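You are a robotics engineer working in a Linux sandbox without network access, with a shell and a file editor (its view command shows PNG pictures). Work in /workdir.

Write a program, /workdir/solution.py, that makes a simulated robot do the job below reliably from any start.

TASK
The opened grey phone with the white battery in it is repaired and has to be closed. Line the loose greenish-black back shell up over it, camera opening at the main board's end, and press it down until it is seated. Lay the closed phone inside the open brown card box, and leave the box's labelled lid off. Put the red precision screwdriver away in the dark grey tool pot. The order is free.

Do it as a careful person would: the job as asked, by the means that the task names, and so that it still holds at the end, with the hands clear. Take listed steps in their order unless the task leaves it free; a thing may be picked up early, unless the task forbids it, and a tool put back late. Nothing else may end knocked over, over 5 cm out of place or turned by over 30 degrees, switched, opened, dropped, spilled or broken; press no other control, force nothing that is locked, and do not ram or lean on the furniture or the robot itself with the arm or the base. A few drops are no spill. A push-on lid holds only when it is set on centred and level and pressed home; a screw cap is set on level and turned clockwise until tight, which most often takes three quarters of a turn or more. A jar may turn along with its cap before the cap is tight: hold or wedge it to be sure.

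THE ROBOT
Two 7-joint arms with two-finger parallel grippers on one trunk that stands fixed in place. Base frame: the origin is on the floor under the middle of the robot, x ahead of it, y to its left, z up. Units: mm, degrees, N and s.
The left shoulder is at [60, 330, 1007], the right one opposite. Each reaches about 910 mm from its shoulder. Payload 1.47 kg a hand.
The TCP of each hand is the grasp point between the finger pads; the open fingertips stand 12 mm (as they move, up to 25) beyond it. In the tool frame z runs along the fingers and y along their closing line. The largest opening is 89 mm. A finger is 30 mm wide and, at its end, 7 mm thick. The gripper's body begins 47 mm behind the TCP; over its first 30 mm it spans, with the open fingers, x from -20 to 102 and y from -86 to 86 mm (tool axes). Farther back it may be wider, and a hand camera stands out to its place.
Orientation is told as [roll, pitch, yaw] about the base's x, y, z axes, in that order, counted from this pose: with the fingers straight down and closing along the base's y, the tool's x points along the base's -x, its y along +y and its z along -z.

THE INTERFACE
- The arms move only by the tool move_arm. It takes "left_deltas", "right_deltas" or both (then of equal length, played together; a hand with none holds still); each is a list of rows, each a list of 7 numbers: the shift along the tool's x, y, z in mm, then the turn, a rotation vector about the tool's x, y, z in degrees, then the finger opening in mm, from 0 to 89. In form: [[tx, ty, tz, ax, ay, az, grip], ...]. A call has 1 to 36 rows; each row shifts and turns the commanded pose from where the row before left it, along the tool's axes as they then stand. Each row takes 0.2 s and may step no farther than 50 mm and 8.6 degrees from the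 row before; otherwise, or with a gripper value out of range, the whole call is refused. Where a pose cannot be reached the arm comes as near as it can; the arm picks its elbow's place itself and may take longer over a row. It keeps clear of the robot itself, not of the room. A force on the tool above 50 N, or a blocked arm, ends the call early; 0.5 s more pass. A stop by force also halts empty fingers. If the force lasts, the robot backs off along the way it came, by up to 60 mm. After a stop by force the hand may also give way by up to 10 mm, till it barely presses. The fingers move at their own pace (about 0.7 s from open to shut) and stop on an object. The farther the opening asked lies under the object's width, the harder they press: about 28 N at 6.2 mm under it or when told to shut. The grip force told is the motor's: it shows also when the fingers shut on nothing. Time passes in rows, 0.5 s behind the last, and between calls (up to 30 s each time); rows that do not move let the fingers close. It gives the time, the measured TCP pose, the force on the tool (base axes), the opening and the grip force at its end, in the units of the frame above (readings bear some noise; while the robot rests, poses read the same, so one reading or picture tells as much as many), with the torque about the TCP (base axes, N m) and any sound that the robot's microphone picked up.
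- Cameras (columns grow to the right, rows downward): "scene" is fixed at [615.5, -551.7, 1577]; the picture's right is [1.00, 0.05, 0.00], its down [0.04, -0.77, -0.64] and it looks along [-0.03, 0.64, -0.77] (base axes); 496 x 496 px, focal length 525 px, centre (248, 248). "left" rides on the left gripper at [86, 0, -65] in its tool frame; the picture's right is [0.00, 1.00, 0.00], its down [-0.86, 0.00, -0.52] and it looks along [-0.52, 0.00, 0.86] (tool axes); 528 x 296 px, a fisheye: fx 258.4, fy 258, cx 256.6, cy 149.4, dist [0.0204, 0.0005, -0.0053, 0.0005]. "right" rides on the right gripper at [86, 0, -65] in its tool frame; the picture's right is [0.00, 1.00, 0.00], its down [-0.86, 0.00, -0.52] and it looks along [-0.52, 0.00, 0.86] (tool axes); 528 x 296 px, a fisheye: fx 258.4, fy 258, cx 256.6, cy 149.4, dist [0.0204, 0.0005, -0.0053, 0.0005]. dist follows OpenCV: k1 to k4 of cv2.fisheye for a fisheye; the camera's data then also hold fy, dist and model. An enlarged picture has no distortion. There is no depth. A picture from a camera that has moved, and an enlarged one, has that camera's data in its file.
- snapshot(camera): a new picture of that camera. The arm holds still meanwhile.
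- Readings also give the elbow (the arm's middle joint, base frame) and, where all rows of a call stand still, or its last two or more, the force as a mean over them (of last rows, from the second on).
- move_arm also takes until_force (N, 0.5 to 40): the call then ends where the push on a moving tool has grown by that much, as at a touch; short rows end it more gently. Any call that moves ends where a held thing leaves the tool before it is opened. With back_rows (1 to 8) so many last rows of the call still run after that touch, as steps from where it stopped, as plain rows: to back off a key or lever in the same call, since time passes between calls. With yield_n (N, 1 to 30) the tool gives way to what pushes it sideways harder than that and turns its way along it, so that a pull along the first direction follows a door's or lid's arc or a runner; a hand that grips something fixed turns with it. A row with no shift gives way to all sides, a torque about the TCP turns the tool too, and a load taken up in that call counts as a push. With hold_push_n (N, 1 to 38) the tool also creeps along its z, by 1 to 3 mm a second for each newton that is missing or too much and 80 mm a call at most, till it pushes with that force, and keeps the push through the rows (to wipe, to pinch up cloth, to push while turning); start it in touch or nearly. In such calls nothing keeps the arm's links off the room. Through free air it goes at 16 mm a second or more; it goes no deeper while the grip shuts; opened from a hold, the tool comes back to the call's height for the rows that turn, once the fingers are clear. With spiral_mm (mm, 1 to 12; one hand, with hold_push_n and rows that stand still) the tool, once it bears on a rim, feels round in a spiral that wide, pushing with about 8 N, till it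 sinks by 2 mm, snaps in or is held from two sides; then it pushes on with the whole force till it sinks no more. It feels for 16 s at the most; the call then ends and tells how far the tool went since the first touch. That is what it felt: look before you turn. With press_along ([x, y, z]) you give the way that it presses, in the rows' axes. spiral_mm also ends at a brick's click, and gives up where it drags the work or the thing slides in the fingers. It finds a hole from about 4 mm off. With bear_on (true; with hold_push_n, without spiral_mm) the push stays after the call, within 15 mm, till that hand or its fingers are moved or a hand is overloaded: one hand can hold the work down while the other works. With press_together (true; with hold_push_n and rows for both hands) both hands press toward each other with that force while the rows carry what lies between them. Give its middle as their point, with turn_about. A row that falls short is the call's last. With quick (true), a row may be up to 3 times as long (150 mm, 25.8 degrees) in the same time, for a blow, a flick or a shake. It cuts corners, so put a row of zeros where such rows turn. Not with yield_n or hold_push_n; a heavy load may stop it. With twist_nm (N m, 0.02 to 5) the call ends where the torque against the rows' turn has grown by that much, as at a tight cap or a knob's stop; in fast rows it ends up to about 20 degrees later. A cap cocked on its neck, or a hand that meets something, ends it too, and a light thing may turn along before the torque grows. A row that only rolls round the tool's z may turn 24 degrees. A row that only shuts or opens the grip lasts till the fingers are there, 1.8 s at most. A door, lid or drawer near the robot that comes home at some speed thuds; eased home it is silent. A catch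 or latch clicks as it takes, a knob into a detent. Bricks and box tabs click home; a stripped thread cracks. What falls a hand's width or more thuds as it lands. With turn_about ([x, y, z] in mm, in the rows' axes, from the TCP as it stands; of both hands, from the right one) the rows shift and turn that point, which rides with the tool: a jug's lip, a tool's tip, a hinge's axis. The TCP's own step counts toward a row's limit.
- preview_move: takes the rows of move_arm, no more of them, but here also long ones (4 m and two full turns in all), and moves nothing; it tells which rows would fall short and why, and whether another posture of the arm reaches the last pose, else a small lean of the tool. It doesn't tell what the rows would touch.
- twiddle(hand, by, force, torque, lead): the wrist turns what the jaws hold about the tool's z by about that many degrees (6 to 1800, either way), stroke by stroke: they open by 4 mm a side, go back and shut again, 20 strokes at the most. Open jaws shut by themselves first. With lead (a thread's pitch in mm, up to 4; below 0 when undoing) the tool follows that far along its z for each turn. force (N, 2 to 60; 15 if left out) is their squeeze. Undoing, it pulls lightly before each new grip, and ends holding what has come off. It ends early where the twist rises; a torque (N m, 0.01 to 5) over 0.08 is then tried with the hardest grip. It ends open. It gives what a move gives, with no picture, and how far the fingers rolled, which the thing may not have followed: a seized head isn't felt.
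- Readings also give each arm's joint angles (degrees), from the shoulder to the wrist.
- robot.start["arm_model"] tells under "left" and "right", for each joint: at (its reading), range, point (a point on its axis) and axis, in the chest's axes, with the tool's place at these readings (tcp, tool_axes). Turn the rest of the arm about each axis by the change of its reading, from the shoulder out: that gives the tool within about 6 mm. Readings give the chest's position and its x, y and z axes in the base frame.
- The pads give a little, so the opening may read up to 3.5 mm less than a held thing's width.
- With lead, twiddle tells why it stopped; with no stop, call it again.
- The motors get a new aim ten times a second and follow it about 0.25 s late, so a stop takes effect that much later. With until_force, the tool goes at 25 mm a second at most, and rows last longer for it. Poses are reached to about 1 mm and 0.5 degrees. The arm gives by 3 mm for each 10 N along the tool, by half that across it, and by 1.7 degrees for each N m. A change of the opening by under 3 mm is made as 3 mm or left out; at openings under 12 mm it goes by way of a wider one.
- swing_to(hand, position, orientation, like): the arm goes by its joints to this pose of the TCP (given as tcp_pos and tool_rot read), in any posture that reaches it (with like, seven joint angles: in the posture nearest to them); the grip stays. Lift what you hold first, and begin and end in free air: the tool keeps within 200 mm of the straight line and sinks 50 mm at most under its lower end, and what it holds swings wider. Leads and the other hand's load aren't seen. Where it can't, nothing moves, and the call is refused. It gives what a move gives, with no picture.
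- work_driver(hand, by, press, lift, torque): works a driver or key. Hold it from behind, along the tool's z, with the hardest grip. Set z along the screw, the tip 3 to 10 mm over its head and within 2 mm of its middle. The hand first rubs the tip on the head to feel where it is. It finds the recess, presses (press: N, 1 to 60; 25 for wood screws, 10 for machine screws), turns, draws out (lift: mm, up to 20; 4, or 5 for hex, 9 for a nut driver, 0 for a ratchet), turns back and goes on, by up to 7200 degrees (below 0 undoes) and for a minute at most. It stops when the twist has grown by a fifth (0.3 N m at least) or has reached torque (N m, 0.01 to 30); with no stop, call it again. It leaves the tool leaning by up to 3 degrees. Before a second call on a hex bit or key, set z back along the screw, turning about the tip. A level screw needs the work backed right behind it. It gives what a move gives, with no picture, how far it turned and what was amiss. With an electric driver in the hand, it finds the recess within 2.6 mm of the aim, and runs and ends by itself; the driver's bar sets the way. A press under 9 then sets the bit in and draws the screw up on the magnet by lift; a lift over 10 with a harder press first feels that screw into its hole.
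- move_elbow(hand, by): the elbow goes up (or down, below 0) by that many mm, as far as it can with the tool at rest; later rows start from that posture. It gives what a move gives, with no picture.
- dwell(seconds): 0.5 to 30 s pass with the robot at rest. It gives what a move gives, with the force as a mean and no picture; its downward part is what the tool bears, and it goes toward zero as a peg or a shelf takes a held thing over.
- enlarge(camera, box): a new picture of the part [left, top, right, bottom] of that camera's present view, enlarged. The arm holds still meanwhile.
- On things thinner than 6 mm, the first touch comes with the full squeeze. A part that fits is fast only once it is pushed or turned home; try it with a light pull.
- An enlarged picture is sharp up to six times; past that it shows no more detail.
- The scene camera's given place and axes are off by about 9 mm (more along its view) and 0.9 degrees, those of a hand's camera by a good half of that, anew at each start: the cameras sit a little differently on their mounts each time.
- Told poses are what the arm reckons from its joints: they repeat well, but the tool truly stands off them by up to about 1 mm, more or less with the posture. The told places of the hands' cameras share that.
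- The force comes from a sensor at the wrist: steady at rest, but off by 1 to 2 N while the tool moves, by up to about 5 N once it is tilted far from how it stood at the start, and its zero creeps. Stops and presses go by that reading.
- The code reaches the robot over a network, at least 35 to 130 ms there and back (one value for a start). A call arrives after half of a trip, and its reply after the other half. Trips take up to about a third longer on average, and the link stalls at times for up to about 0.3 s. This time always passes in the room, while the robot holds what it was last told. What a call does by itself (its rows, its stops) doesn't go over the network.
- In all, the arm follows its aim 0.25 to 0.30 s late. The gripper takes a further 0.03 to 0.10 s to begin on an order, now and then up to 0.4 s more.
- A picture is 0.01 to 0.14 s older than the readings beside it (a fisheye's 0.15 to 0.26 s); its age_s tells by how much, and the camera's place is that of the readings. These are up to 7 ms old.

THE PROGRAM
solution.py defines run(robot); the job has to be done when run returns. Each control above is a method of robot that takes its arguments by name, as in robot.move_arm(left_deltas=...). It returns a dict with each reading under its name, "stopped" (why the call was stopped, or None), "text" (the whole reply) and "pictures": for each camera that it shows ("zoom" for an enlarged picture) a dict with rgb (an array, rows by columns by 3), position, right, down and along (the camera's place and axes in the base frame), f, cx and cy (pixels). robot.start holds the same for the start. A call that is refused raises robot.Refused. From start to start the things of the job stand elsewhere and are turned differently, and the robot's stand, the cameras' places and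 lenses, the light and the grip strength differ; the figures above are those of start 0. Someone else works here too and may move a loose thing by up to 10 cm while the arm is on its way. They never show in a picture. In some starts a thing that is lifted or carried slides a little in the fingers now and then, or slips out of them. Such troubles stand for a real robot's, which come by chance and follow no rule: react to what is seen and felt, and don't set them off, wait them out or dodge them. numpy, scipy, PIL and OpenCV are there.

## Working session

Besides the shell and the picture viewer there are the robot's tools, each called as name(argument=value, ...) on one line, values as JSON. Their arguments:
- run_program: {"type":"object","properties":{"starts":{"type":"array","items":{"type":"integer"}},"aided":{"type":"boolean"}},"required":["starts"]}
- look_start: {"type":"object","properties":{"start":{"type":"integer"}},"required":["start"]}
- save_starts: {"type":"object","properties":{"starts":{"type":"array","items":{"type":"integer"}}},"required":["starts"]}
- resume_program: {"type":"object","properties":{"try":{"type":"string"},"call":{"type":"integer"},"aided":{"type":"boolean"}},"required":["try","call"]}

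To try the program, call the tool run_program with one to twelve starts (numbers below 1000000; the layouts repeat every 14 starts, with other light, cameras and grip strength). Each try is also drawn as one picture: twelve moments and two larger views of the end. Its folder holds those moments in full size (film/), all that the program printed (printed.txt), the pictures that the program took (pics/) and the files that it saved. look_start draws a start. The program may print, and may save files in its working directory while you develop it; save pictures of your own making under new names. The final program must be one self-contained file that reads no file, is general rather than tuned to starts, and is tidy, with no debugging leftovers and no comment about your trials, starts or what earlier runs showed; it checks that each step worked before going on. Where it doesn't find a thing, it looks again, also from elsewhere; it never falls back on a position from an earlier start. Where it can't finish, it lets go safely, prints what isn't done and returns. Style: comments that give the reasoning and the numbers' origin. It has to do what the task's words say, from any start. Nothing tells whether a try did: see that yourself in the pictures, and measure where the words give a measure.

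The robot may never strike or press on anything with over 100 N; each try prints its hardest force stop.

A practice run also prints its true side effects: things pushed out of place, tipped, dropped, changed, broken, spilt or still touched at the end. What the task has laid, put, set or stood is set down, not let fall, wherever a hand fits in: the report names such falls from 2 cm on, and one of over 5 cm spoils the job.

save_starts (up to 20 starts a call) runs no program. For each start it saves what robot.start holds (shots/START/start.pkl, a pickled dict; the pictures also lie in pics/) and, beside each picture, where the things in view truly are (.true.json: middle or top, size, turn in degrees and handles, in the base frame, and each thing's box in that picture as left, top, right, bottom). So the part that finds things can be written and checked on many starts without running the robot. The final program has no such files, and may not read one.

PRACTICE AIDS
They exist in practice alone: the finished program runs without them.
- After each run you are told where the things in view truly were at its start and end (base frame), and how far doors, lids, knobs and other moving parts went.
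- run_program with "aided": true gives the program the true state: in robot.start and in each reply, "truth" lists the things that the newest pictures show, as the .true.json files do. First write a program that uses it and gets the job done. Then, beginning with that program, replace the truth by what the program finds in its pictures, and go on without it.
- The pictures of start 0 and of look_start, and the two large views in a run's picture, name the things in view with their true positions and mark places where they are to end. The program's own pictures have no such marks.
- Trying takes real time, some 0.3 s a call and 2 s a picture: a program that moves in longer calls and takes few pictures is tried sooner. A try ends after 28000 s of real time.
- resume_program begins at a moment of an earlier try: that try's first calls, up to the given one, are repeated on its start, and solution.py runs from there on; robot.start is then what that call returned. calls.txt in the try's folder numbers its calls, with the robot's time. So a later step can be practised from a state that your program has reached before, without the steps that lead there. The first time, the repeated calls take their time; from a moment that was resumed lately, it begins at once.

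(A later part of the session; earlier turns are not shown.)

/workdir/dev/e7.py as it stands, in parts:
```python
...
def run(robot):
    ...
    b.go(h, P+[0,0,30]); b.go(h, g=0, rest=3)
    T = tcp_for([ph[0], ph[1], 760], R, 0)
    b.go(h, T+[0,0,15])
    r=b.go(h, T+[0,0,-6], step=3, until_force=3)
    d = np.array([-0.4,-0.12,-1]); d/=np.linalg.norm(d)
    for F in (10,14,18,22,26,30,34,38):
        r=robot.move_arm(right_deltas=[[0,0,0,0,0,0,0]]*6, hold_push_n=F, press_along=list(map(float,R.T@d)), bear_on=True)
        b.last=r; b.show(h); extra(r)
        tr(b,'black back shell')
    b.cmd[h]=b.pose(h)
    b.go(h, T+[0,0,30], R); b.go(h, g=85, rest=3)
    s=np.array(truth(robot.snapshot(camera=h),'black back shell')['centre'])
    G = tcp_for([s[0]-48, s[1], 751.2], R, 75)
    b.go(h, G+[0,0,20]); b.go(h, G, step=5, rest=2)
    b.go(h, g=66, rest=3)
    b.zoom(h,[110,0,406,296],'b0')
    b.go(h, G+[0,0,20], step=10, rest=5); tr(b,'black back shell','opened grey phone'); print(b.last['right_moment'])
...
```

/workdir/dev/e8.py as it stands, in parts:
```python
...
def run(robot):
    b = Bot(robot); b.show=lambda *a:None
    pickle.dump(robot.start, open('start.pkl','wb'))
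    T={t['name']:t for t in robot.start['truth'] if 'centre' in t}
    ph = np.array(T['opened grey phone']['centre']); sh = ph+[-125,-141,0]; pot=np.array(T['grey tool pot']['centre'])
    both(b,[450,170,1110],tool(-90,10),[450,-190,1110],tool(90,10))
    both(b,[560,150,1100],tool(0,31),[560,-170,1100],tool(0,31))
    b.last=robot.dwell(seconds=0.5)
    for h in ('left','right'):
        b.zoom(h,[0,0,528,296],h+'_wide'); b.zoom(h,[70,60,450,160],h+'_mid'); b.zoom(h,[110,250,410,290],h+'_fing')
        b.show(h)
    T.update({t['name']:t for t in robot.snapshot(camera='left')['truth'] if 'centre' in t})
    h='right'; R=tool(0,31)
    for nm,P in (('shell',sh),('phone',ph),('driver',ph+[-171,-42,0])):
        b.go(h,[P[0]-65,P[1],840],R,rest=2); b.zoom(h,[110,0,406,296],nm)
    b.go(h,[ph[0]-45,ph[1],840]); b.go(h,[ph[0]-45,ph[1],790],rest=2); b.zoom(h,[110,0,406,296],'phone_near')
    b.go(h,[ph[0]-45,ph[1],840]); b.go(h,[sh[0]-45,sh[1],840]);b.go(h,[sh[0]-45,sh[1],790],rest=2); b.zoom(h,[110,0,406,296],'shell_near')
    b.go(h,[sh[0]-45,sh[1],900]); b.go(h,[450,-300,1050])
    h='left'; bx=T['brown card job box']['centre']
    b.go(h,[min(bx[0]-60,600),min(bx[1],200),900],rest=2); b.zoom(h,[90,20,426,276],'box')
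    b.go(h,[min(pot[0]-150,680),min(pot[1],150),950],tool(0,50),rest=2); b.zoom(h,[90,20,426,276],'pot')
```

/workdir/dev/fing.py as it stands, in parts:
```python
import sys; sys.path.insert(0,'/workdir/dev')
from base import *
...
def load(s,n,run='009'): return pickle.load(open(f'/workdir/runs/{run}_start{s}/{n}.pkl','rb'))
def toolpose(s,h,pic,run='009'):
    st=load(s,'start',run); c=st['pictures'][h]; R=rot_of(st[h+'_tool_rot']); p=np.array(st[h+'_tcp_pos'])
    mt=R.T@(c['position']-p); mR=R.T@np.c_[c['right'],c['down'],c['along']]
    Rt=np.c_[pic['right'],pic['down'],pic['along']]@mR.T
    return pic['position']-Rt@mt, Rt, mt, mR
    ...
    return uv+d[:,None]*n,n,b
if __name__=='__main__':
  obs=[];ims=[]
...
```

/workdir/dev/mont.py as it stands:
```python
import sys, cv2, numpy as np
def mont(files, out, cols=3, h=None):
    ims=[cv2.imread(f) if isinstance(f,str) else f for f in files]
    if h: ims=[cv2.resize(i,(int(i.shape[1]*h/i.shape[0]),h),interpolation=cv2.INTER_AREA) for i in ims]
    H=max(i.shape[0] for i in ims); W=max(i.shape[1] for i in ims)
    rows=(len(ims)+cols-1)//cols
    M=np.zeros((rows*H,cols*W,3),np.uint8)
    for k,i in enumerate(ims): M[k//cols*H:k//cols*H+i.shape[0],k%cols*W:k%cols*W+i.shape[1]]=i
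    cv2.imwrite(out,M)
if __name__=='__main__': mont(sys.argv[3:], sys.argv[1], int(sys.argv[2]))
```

View /workdir/viz/a.png

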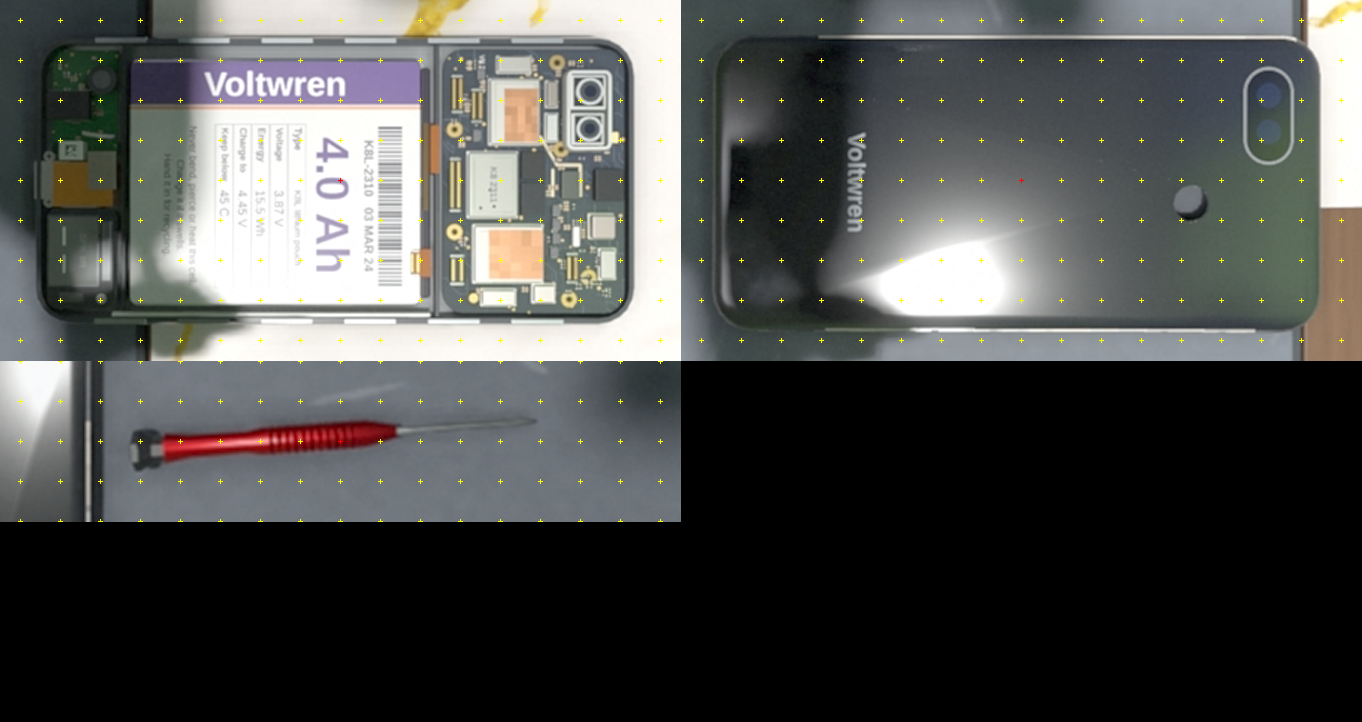

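```bash
cd /workdir
mkdir -p parts; cat > parts/1_head.py <<'EOF'
"""Close the repaired phone, lay it in its box and put the red screwdriver in the pot.

All is in mm, degrees and N, in the robot's base frame. A pose is a 4 x 4 matrix. A
thing's own frame has its origin under its middle, x towards its head (the main board,
the camera opening, the blade) and z up.
"""
import itertools

import cv2
import numpy as np
from scipy.spatial.transform import Rotation

BENCH = 750.0       # height of the bench top; every grasp feels for it again
HANDS = ("right", "left")


class Failed(Exception):
    """A step did not work; the text tells what was seen or felt."""


# ---------------------------------------------------------------- poses

def shift(x=0.0, y=0.0, z=0.0):
    pose = np.eye(4)
    pose[:3, 3] = x, y, z
    return pose


def turn(roll=0.0, pitch=0.0, yaw=0.0):
    pose = np.eye(4)
    pose[:3, :3] = Rotation.from_euler("xyz", [roll, pitch, yaw], degrees=True).as_matrix()
    return pose


def standing(x, y, yaw=0.0, z=BENCH):
    return shift(x, y, z) @ turn(yaw=yaw)


def inverse(pose):
    return np.linalg.inv(pose)


def place(pose, points):
    return np.asarray(points, float) @ pose[:3, :3].T + pose[:3, 3]


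def yaw_of(pose):
    return np.degrees(np.arctan2(pose[1, 0], pose[0, 0]))


def slope_of(pose):
    """How far the pose's z leans from the vertical."""
    return np.degrees(np.arccos(np.clip(pose[2, 2], -1, 1)))


def apart(first, second):
    """The distance and the angle between two poses."""
    angle = Rotation.from_matrix(first[:3, :3].T @ second[:3, :3]).magnitude()
    return np.linalg.norm(first[:3, 3] - second[:3, 3]), np.degrees(angle)


def wrapped(angle):
    return (angle + 180) % 360 - 180


def unit(vectors):
    return vectors / np.maximum(np.linalg.norm(vectors, axis=-1, keepdims=True), 1e-9)


def corners(xs, ys, zs):
    return np.array(list(itertools.product(xs, ys, zs)), float)


def fingertip(opening):
    """How far the fingertips stand beyond the TCP. The fingers ride on links 55 mm long,
    which gives the told 12 mm when open and 25 mm when shut."""
    return np.sqrt(55 ** 2 - (opening / 2 - 9) ** 2) - 30


EOF
cat > parts/2_vision.py <<'EOF'
# ---------------------------------------------------------------- what things look like

def soft(value, limit, width):
    """A step from 0 to 1 round the limit (downward if the width is below 0)."""
    return 0.5 + 0.5 * np.tanh((value - limit) / width)


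def colour_match(name, log_rgb):
    """How well pixels suit a colour, from 0 to 1. Differences of logarithms don't change
    with shade or exposure; the limits leave about 0.2 for a camera's colour cast."""
    red, green, blue = np.moveaxis(log_rgb, -1, 0)
    light = (red + green + blue) / 3
    tint = np.maximum(abs(red - blue), abs(red - green))
    if name == "black":
        return soft(light, 4.2, -0.3) * soft(tint, 0.35, -0.1)
    if name == "grey":
        return soft(light, 4.7, -0.3) * soft(tint, 0.33, -0.1)
    if name == "white":
        return soft(light, 4.5, 0.3) * soft(tint, 0.35, -0.1)
    if name == "card":
        return soft(green - blue, 0.22, 0.1) * soft(red - green, 0.12, 0.1) * soft(red - blue, 1.3, -0.2)
    if name == "red":
        return soft(red - green, 0.65, 0.2) * soft(green - blue, 0.35, -0.15)
    if name == "purple":
        return soft((red + blue) / 2 - green, 0.13, 0.08) * soft(blue - green, 0.1, 0.1)
    if name == "blue":
        return soft(blue - red, 0.7, 0.2) * soft(blue - green, 0.1, 0.1)
    return soft(green - red, 0.35, 0.15) * soft(green - blue, 0.1, 0.1)     # green


def edge(start, end, outward, lighter=0, spacing=4.0):
    """Points on a straight edge, as rows of place, direction, outward side and which side
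    is lighter (1 the outer, -1 the inner, 0 either)."""
    start, end = np.array(start, float), np.array(end, float)
    count = max(2, round(np.linalg.norm(end - start) / spacing))
    rest = [*unit(end - start), *outward, lighter]
    return np.array([[*point, *rest] for point in np.linspace(start, end, count)])


def outline(length, width, radius, z, lighter=0, middle=(0, 0), spacing=4.0):
    """The same for a level rectangle with round corners."""
    half_x, half_y = length / 2 - radius, width / 2 - radius
    rim = [(np.array([sx * half_x, sy * half_y]), np.array([sx * np.cos(a), sy * np.sin(a)]))
           for sx, sy in itertools.product((-1, 1), repeat=2)
           for a in np.linspace(0, np.pi / 2, 2 + round(radius * 1.6 / spacing))[1:-1]]
    for side in (-1, 1):
        rim += [(np.array([x, side * half_y]), np.array([0, side]))
                for x in np.linspace(-half_x, half_x, 1 + round(2 * half_x / spacing))]
        rim += [(np.array([side * half_x, y]), np.array([side, 0]))
                for y in np.linspace(-half_y, half_y, 1 + round(2 * half_y / spacing))]
    return np.array([[*(middle + hub + radius * out), z, -out[1], out[0], 0, *out, 0, lighter]
                     for hub, out in rim])


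class Kind:
    """A kind of thing: its size, its edges, and patches (colour, x range, y range) on the
    level at which it shows from above."""

    def __init__(self, name, size, level, edges, patches, turns=360):
        self.name, self.size, self.level, self.turns = name, np.array(size, float), level, turns
        self.edges = np.vstack(edges)
        self.patches = [(colour, corners(np.linspace(*xs, 9), np.linspace(*ys, 5), [level]))
                        for colour, xs, ys in patches]
        self.hull = corners([-size[0] / 2, size[0] / 2], [-size[1] / 2, size[1] / 2], [0, size[2]])


# The figures are the things' own, measured in rectified close-ups.
PHONE = Kind("opened phone", (151, 72, 6), 6, [
    outline(149, 71.8, 9.5, 5),
    edge((-51.5, -28, 6), (-51.5, 16, 6), (-1, 0, 0), -1),      # the battery's label
    edge((21.2, -16, 6), (21.2, 16, 6), (1, 0, 0), -1),
    edge((-49, -31.1, 6), (18, -31.1, 6), (0, -1, 0), -1),
    edge((-49, 18.8, 6), (18, 18.8, 6), (0, 1, 0), -1)],        # its purple stripe
    [("purple", (-48, 18), (22, 28)), ("white", (-46, 6), (-28, 14))])
SHELL = Kind("back shell", (156, 77, 7), 5.5, [outline(152, 73.8, 10.5, 5.5, 1)],
             [("black", (-68, 68), (-30, 30))], turns=180)
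# The bright ring round the shell's camera opening (1 mm wide) tells its two ends apart.
RING = outline(12, 23, 6, 6.8, middle=(63.2, 16.9), spacing=2)
BOX = Kind("box", (185, 100, 34), 34, [outline(185, 100, 1, 34, spacing=5)],
           # Card in the middle too: the lid is of the same size but has a white label there.
           [("card", (-85, 85), (-43, 43)), ("card", (-40, 40), (-18, 18))], turns=180)
DRIVER = Kind("screwdriver", (102, 11, 10), 4.5, [
    *[edge((-42, side * 3.3, 5), (10, side * 3.5, 4), (0, side, 0), spacing=2) for side in (-1, 1)],
    *[edge((-49, side * 4.9, 5.3), (-45, side * 4.9, 5.3), (0, side, 0), 1, 1) for side in (-1, 1)],
    edge((-51, -3, 5.3), (-51, 3, 5.3), (-1, 0, 0), 1, 1),
    edge((-43, -2, 6.5), (-43, 2, 6.5), (-1, 0, 0), spacing=1)],
    [("red", (-41, 12), (-1.5, 1.5))])
POT = Kind("pot", (70, 70, 80), 80, [outline(69, 69, 34.5, 80, spacing=3), outline(63, 63, 31.5, 80, 1, spacing=3)],
           [("grey", (-20, 20), (-20, 20))], turns=0)
BOTTLE_RADIUS, BOTTLE_SHOULDER, BOTTLE_TOP = 43.0, 255.0, 318.0


def finger_edges(opening):
    """The fingers' outline as their own camera sees it, in the tool frame."""
    tip, half, parts = fingertip(opening), opening / 2, []
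    for side in (-1, 1):
        inner, outer = side * half, side * (half + 7.1)
        parts += [edge((-10, inner, tip), (10, inner, tip), (0, 0, 1), 1, 1.7),
                  edge((-15, inner, tip - 30), (-15, inner, tip - 5), (-1, 0, 0), 1, 2),
                  edge((15, outer, tip - 12), (15, outer, tip - 4), (0, side, 0), 1, 1.3),
                  edge((14.6, side * (half + 3), tip - 0.4), (14.6, side * (half + 6), tip - 0.4),
                       (0.7, 0, 0.7), 1, 0.8)]
    return np.vstack(parts)


def hand_blocks(opening):
    """Blocks that enclose the fingers, their links and the gripper's body (tool frame)."""
    tip, half = fingertip(opening), opening / 2
    blocks = [corners([-40, 40], [-54, 54], [-100, -47])]
    for side in (-1, 1):
        blocks += [corners([-15.5, 15.5], [side * half, side * (half + 8)], [tip - 44, tip]),
                   corners([-9, 9], [side * half, side * (half + 14)], [tip - 44, tip - 7]),
                   corners([-16, 16], [side * max(half - 22, 4), side * (half + 45)], [-80, tip - 42])]
    return blocks


# ---------------------------------------------------------------- finding them in pictures

class View:
    """An enlarged picture (it has no distortion) and the pose of its camera."""

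    def __init__(self, picture, camera):
        self.camera, self.focal = camera, picture["f"]
        self.centre = np.array([picture["cx"], picture["cy"]]) - 0.5
        # The 12 grey levels added keep the grain of dark parts from passing for edges.
        self.log = cv2.GaussianBlur(np.log(picture["rgb"].astype(np.float32) + 12), (0, 0), 0.7)
        self.clear = np.zeros(self.log.shape[:2], np.float32)
        self.clear[3:-3, 3:-3] = 1

    def project(self, points):
        local = (points - self.camera[:3, 3]) @ self.camera[:3, :3]
        return self.centre + self.focal * local[..., :2] / np.maximum(local[..., 2:], 3)

    def grain(self, point):
        """The size of a pixel at this point."""
        return max((point - self.camera[:3, 3]) @ self.camera[:3, 2], 3) / self.focal

    def hide(self, points):
        """Leave out what lies behind a convex body."""
        hull = cv2.convexHull(np.clip(self.project(points), -2e4, 2e4).round().astype(np.int32))
        cv2.fillConvexPoly(self.clear, hull, 0)
        cv2.polylines(self.clear, [hull], True, 0, 5)

    @staticmethod
    def read(image, pixels):
        grid = np.clip(pixels, -1e4, 1e4).astype(np.float32).reshape(len(pixels), -1, 2)
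        values = cv2.remap(image, grid, None, cv2.INTER_LINEAR, borderMode=cv2.BORDER_REPLICATE)
        return values.reshape(pixels.shape[:-1] + image.shape[2:])

    def shows(self, points):
        return self.read(self.clear, self.project(points)) > 0.99

    def nearby_edges(self, edges, pose, reach):
        """Search across each edge point for the picture's own edge, up to reach (pixels).
        Gives the pixels found, the search directions and their contrast, from 0 to 1."""
        points = place(pose, edges[:, :3])
        pixels = self.project(points)
        along = unit(self.project(points + edges[:, 3:6] @ pose[:3, :3].T) - pixels)
        across = along[:, ::-1] * [-1, 1]
        outward = self.project(points + edges[:, 6:9] @ pose[:3, :3].T) - pixels
        across *= np.where((across * outward).sum(1) < 0, -1, 1)[:, None]
        steps = np.arange(-reach - 1, reach + 1.1, 0.5)
        lines = pixels[:, None] + steps[:, None] * across[:, None]
        profile = np.mean([self.read(self.log, lines + k * along[:, None]) for k in (-2, 0, 2)], axis=0)
        slope = np.gradient(profile, 0.5, axis=1)
        lighter = edges[:, 9:10]
        rise = np.where(lighter == 0, np.sqrt((slope ** 2).mean(2)), lighter * slope.mean(2))
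        rise = rise * (self.read(self.clear, lines) > 0.99)
        # Of two edges the nearer one wins, unless the other is clearly stronger.
        peak = (rise[:, 1:-1] >= rise[:, :-2]) & (rise[:, 1:-1] > rise[:, 2:])
        merit = np.sqrt(np.maximum(rise[:, 1:-1], 0)) * peak * np.exp(-0.5 * (steps[1:-1] / reach) ** 2)
        rows, best = np.arange(len(edges)), merit.argmax(1) + 1
        before, top, after = rise[rows, best - 1], rise[rows, best], rise[rows, best + 1]
        offset = steps[best] + 0.25 * np.clip((before - after) / np.minimum(before - 2 * top + after, -1e-6), -1, 1)
        contrast = soft(top, 0.035, 0.02) * (merit.max(1) > 0) * self.shows(points)
        return pixels + offset[:, None] * across, across, contrast

    def fit(self, edges, start, freedom, reach):
        """Move a pose till its edges lie on the picture's. freedom tells how far it may well
        be off (x, y, z, roll, pitch, yaw in its own frame; 0 is fixed), reach how far to
        search (mm). Gives the pose and the share of its visible edge points that agree."""
        freedom = np.array(freedom, float)
        free = np.flatnonzero(freedom)

        def posed(values):
            change = np.zeros(6)
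            change[free] = values * freedom[free]
            return start @ shift(*change[:3]) @ turn(*change[3:])

        def misses(values):
            return ((self.project(place(posed(values), edges[:, :3])) - found) * across).sum(1)

        values = np.zeros(len(free))
        widest = max(reach / self.grain(start[:3, 3]), 2.0)
        for pixels in np.geomspace(widest, 1.5, 5):
            found, across, contrast = self.nearby_edges(edges, posed(values), pixels)
            miss = misses(values)
            slopes = np.array([misses(values + 0.01 * axis) - miss for axis in np.eye(len(free))]).T / 0.01
            step = np.zeros(len(free))
            for _ in range(4):
                # Least squares that give stray points little say. Neighbouring points share
                # their errors, so each counts as good to 2 pixels only.
                weight = contrast / (1 + ((miss + slopes @ step) / (pixels / 3)) ** 2) / 2 ** 2
                step = -np.linalg.solve(slopes.T * weight @ slopes + np.eye(len(free)),
                                        slopes.T @ (weight * miss) + values)
            values = values + step
        visible = self.shows(place(posed(values), edges[:, :3])).sum()
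        agreeing = (contrast * np.exp(-0.5 * misses(values) ** 2)).sum()
        # A thing that is almost hidden can't score well on the few points left.
        return posed(values), agreeing / max(visible, 0.25 * len(edges))

    def colours_suit(self, kind, pose):
        """The poorest match among the kind's visible patches; None if all are hidden."""
        matches = []
        for colour, points in kind.patches:
            points = place(pose, points)
            points = points[self.shows(points)]
            if len(points) >= 8:
                matches.append(colour_match(colour, self.read(self.log, self.project(points))).mean())
        return min(matches, default=None)

    def candidates(self, kind, middle, radius, level, count=5):
        """The likeliest poses of a kind within radius of middle: its edges and patches are
        correlated, at every turn, with the picture as rectified to their level."""
        cell = float(np.clip(self.grain(np.array([*middle, level])), 1.0, 1.5 if kind is DRIVER else 2.2))
        rim = int(np.hypot(*kind.size[:2]) / 2 / cell) + 2
        span = np.arange(-int(radius / cell) - rim, int(radius / cell) + rim + 1) * cell
        xs, ys = np.meshgrid(middle[0] + span, middle[1] + span, indexing="ij")
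        pixels = self.project(np.dstack([xs, ys, np.full_like(xs, level + kind.level)]))
        flat, clear = self.read(self.log, pixels), self.read(self.clear, pixels)
        # Edge directions as doubled angles, so that light-to-dark and dark-to-light agree.
        dx, dy = np.gradient(flat, axis=(0, 1))
        xx, yy, xy = (cv2.GaussianBlur(m.mean(2), (0, 0), 1.0) for m in (dx * dx, dy * dy, dx * dy))
        layers = [(xx - yy) / (xx + yy + 0.03 ** 2), 2 * xy / (xx + yy + 0.03 ** 2)]
        layers += [colour_match(colour, flat) for colour, _ in kind.patches]
        layers = (np.dstack(layers) * clear[..., None]).astype(np.float32)
        best = np.full((len(span) - 2 * rim,) * 2, -np.inf)
        best_yaw = np.zeros_like(best)
        for yaw in np.arange(0, max(kind.turns, 1), 4):
            pose, stamp = turn(yaw=yaw), np.zeros((2 * rim + 1, 2 * rim + 1, layers.shape[2]), np.float32)
            nx, ny, _ = place(pose, kind.edges[:, 6:9]).T
            marks = [(kind.edges[:, :3], nx * nx - ny * ny), (kind.edges[:, :3], 2 * nx * ny)]
            marks += [(points, 1 / len(kind.patches)) for _, points in kind.patches]
            for layer, (points, value) in enumerate(marks):
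                cells = (place(pose, points)[:, :2] / cell).round().astype(int) + rim
                np.add.at(stamp[..., layer], tuple(cells.T), value / len(points))
            score = cv2.matchTemplate(layers, stamp, cv2.TM_CCORR)
            best_yaw[score > best] = yaw
            best = np.maximum(best, score)
        poses = []
        for _ in range(count):
            i, j = np.unravel_index(best.argmax(), best.shape)
            poses.append(standing(xs[i + rim, 0], ys[0, j + rim], best_yaw[i, j], level))
            gap = int(12 / cell)
            best[max(i - gap, 0):i + gap + 1, max(j - gap, 0):j + gap + 1] = -np.inf
        return poses

    def ring_contrast(self, pose):
        """How much lighter the ring's line is than the shell to both sides of it."""
        best = 0.0
        for dx, dy in itertools.product((-1, -0.5, 0, 0.5, 1), repeat=2):
            inner, line, outer = (place(pose, RING[:, :3] + [dx, dy, 0] + k * RING[:, 6:9]) for k in (-2, 0, 2))
            shown = self.shows(line)
            if shown.mean() > 0.5:
                inner, line, outer = (self.read(self.log, self.project(p[shown])).mean(1) for p in (inner, line, outer))
                best = max(best, np.median(line - np.maximum(inner, outer)))
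        return best


EOF
cat > dev/tv.py <<'EOF'
import sys,time,pickle
exec(open('/workdir/parts/1_head.py').read()); exec(open('/workdir/parts/2_vision.py').read())
sys.path.insert(0,'/workdir/dev')
from fing import load, toolpose
from mont import mont
from base import truth
def getview(s,h,name,d=np.zeros(3),hide=True,run='009'):
    pic=load(s,name,run)['pictures']['zoom']; p,R,_,_=toolpose(s,h,pic,run)
    cam=np.eye(4); cam[:3,:3]=np.c_[pic['right'],pic['down'],pic['along']]; cam[:3,3]=pic['position']+R@d
    tool=np.eye(4); tool[:3,:3]=R; tool[:3,3]=p
    v=View(pic,cam); v.rgb=pic['rgb']; v.tool=tool
    if hide:
        for b in hand_blocks(88.7): v.hide(place(tool,b))
    return v
def calib(s,h):
    v=getview(s,h,h+'_fing',hide=False); E=finger_edges(88.75)
    res=[v.fit(E,v.tool@shift(*o),(8,8,8,0,0,0),5) for o in corners(*[(-7,0,7)]*3)]
    p,q=max(res,key=lambda r:r[1]); p,q=v.fit(E,p,(8,8,8,0,0,0),1)
    return -(inverse(v.tool)@p)[:3,3],q
def draw(v,items,gain=.7):
    im=(255*(v.rgb[...,::-1]/255.)**gain).astype(np.uint8).copy(); im[v.clear<1]//=2
    for E,p in items:
        for u in v.project(place(p,E[:,:3])): cv2.circle(im,tuple(np.round(np.clip(u,-1e3,2e3)*8).astype(int)),6,(0,255,255),-1,cv2.LINE_AA,3)
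    return im
def truths(s):
    T={}
    for n in ('start','left_wide','right_wide','box','pot'):
        T.update({t['name']:t for t in load(s,n)['truth'] if 'centre' in t})
    ph=np.array(T['opened grey phone']['centre'][:2])
    return {PHONE:(*ph,0),SHELL:(*(ph+[-125,-141]),0),DRIVER:(*(ph+[-171,-42]),90),BOX:(*T['brown card job box']['centre'][:2],T['brown card job box']['yaw']),POT:(*T['grey tool pot']['centre'][:2],0)}
if __name__=='__main__':
  for s in (0,1,2,6,8,9):
    D={}
    for h in HANDS: D[h],q=calib(s,h); print(s,h,D[h].round(1),round(q,2),end=' | ')
    print(); T=truths(s)
    for kind,h in ((PHONE,'right'),(SHELL,'right'),(DRIVER,'right'),(BOX,'left'),(POT,'left'),(POT,'right')):
        v=getview(s,h,h+'_mid',D[h]); t=time.time(); out=[]
        for c in v.candidates(kind,(700,v.camera[1,3]),420,BENCH):
            p,q=v.fit(kind.edges,c,(5,5,0,0,0,4 if kind.turns else 0),4); col=v.colours_suit(kind,p) or 0
            e=p[:2,3]-T[kind][:2]
            out.append((np.hypot(*e)<15,q,col,e,wrapped((yaw_of(p)-T[kind][2])*360/max(kind.turns,1))*max(kind.turns,1)/360))
        good=[o for o in out if o[0]]; bad=max([o for o in out if not o[0]],key=lambda o:o[1]*o[2])
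        print('   %-12s'%kind.name,h[0],'%.1fs'%(time.time()-t),[f'#{out.index(g) if False else [o[0] for o in out].index(True)} q{g[1]:.2f} c{g[2]:.2f} e{g[3].round(1)} {g[4]:.1f}' for g in good[:1]],f'bad q{bad[1]:.2f} c{bad[2]:.2f} {bad[3].round()}')
EOF
cd dev; python3 tv.py
```

```text
0 right [ 3.5 -5.9  6.5] 0.97 | 0 left [0.8 4.8 3. ] 0.82 | 
   opened phone r 6.9s ['#0 q0.91 c0.72 e[0.5 2.8] -0.2'] bad q0.65 c0.45 [24.  3.]
   back shell   r 3.0s ['#1 q0.87 c0.39 e[-0.5  4.8] -0.4'] bad q0.46 c0.97 [-284.  181.]
   screwdriver  r 3.0s ['#0 q0.97 c0.87 e[-0.2  4.6] 3.6'] bad q0.82 c0.92 [  2. -26.]
   box          l 1.8s ['#0 q0.87 c0.78 e[-0.9 -0.4] 0.1'] bad q0.56 c0.74 [241.   1.]
   pot          l 0.1s ['#0 q0.87 c0.98 e[-5.  -3.5] 0.0'] bad q0.39 c1.00 [-487.  -56.]
   pot          r 0.1s ['#2 q0.94 c0.98 e[2.  1.2] 0.0'] bad q0.41 c0.96 [-209. -399.]
1 right [-4.1  1.6 12.2] 0.79 | 1 left [-2.9  1.1  2.6] 0.98 | 
   opened phone r 7.7s ['#0 q0.87 c0.83 e[2.2 0.9] -1.0'] bad q0.58 c0.62 [18.  1.]
   back shell   r 3.1s ['#0 q0.77 c0.77 e[-0.1  1.1] 0.3'] bad q0.46 c0.93 [ 264. -317.]
   screwdriver  r 3.2s ['#0 q0.93 c0.92 e[0.5 1.9] 4.4'] bad q0.84 c0.82 [  3. -35.]
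   box          l 2.0s ['#0 q0.96 c0.78 e[-2.4  0.6] -0.2'] bad q0.62 c0.68 [ -7. -17.]
   pot          l 0.1s ['#0 q0.91 c0.97 e[-3.   0.3] 0.0'] bad q0.46 c0.99 [-173. -338.]
   pot          r 0.1s [] bad q0.47 c0.95 [ -75. -682.]
2 right [ 7.3 -5.  -1.2] 0.85 | 2 left [-3.5 -4.9  6.6] 0.89 | 
   opened phone r 7.2s ['#0 q0.88 c0.83 e[ 1.6 -0.7] 0.2'] bad q0.62 c0.55 [25. -1.]
   back shell   r 3.0s ['#0 q0.81 c0.46 e[ 1.7 -1.7] 0.9'] bad q0.52 c0.94 [ 280. -319.]
   screwdriver  r 2.9s ['#0 q0.96 c0.90 e[ 0.1 -1.4] 4.7'] bad q0.91 c0.84 [  3. -39.]
   box          l 1.9s ['#0 q0.78 c0.46 e[-1.5  5.3] -0.4'] bad q0.64 c0.44 [-3. 16.]
   pot          l 0.1s ['#0 q0.82 c0.83 e[-3.1  0.5] 0.0'] bad q0.44 c0.93 [-56. 144.]
   pot          r 0.1s [] bad q0.43 c0.95 [  79. -631.]
6 right [-4.9 -0.1 -4. ] 0.85 | 6 left [0.4 5.9 0.7] 0.96 | 
   opened phone r 7.1s ['#0 q0.88 c0.77 e[ 0.3 -6. ] -0.4'] bad q0.61 c0.60 [14. -6.]
   back shell   r 3.1s ['#0 q0.87 c0.38 e[ 0.5 -5.1] -0.7'] bad q0.43 c0.95 [ 349. -328.]
   screwdriver  r 3.4s ['#0 q0.97 c0.91 e[-0.4 -4.7] 4.2'] bad q0.83 c0.96 [  2. -35.]
   box          l 2.0s ['#0 q0.78 c0.79 e[0.5 3. ] -0.9'] bad q0.60 c0.64 [ 2. 17.]
   pot          l 0.1s ['#0 q0.95 c0.99 e[-1.5  0.3] 0.0'] bad q0.41 c1.00 [-396. -102.]
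   pot          r 0.1s [] bad q0.48 c0.99 [-398. -313.]
8 right [ 6.1 -5.5 -9. ] 0.92 | 8 left [1.8 2.9 0.2] 0.98 | 
   opened phone r 8.5s ['#0 q0.92 c0.82 e[0.4 1.9] -0.5'] bad q0.65 c0.57 [-19.   2.]
   back shell   r 1.5s ['#3 q0.82 c0.38 e[-0.1  2.5] -0.5'] bad q0.55 c0.89 [ 185. -316.]
   screwdriver  r 3.9s ['#0 q0.96 c0.92 e[-0.4  3.1] 3.6'] bad q0.82 c0.97 [  1. -27.]
   box          l 2.1s ['#0 q0.80 c0.78 e[1.2 0.8] -0.1'] bad q0.60 c0.74 [208. -64.]
   pot          l 0.1s ['#0 q0.77 c0.95 e[ 2.4 -0.1] 0.0'] bad q0.48 c0.99 [-513. -226.]
   pot          r 0.1s [] bad q0.53 c0.99 [-518. -428.]
9 right [-0.1 -0.9 -1. ] 0.9 | 9 left [7.3 1.7 0.5] 0.87 | 
   opened phone r 8.1s ['#0 q0.89 c0.77 e[-0.4 -2.1] -0.5'] bad q0.63 c0.48 [23. -2.]
   back shell   r 3.9s ['#0 q0.87 c0.59 e[-1.7 -0.9] 0.0'] bad q0.37 c0.99 [ 279. -325.]
   screwdriver  r 3.7s ['#0 q0.94 c0.87 e[-1.4 -0.8] 4.8'] bad q0.86 c0.80 [  2. -38.]
   box          l 2.2s ['#0 q0.98 c0.73 e[ 0.2 -0.8] -0.2'] bad q0.59 c0.63 [ 6. 25.]
   pot          l 0.1s ['#0 q0.91 c0.96 e[-1.  -2.4] 0.0'] bad q0.42 c0.93 [-94. 136.]
   pot          r 0.1s [] bad q0.35 c1.00 [-532. -284.]
```

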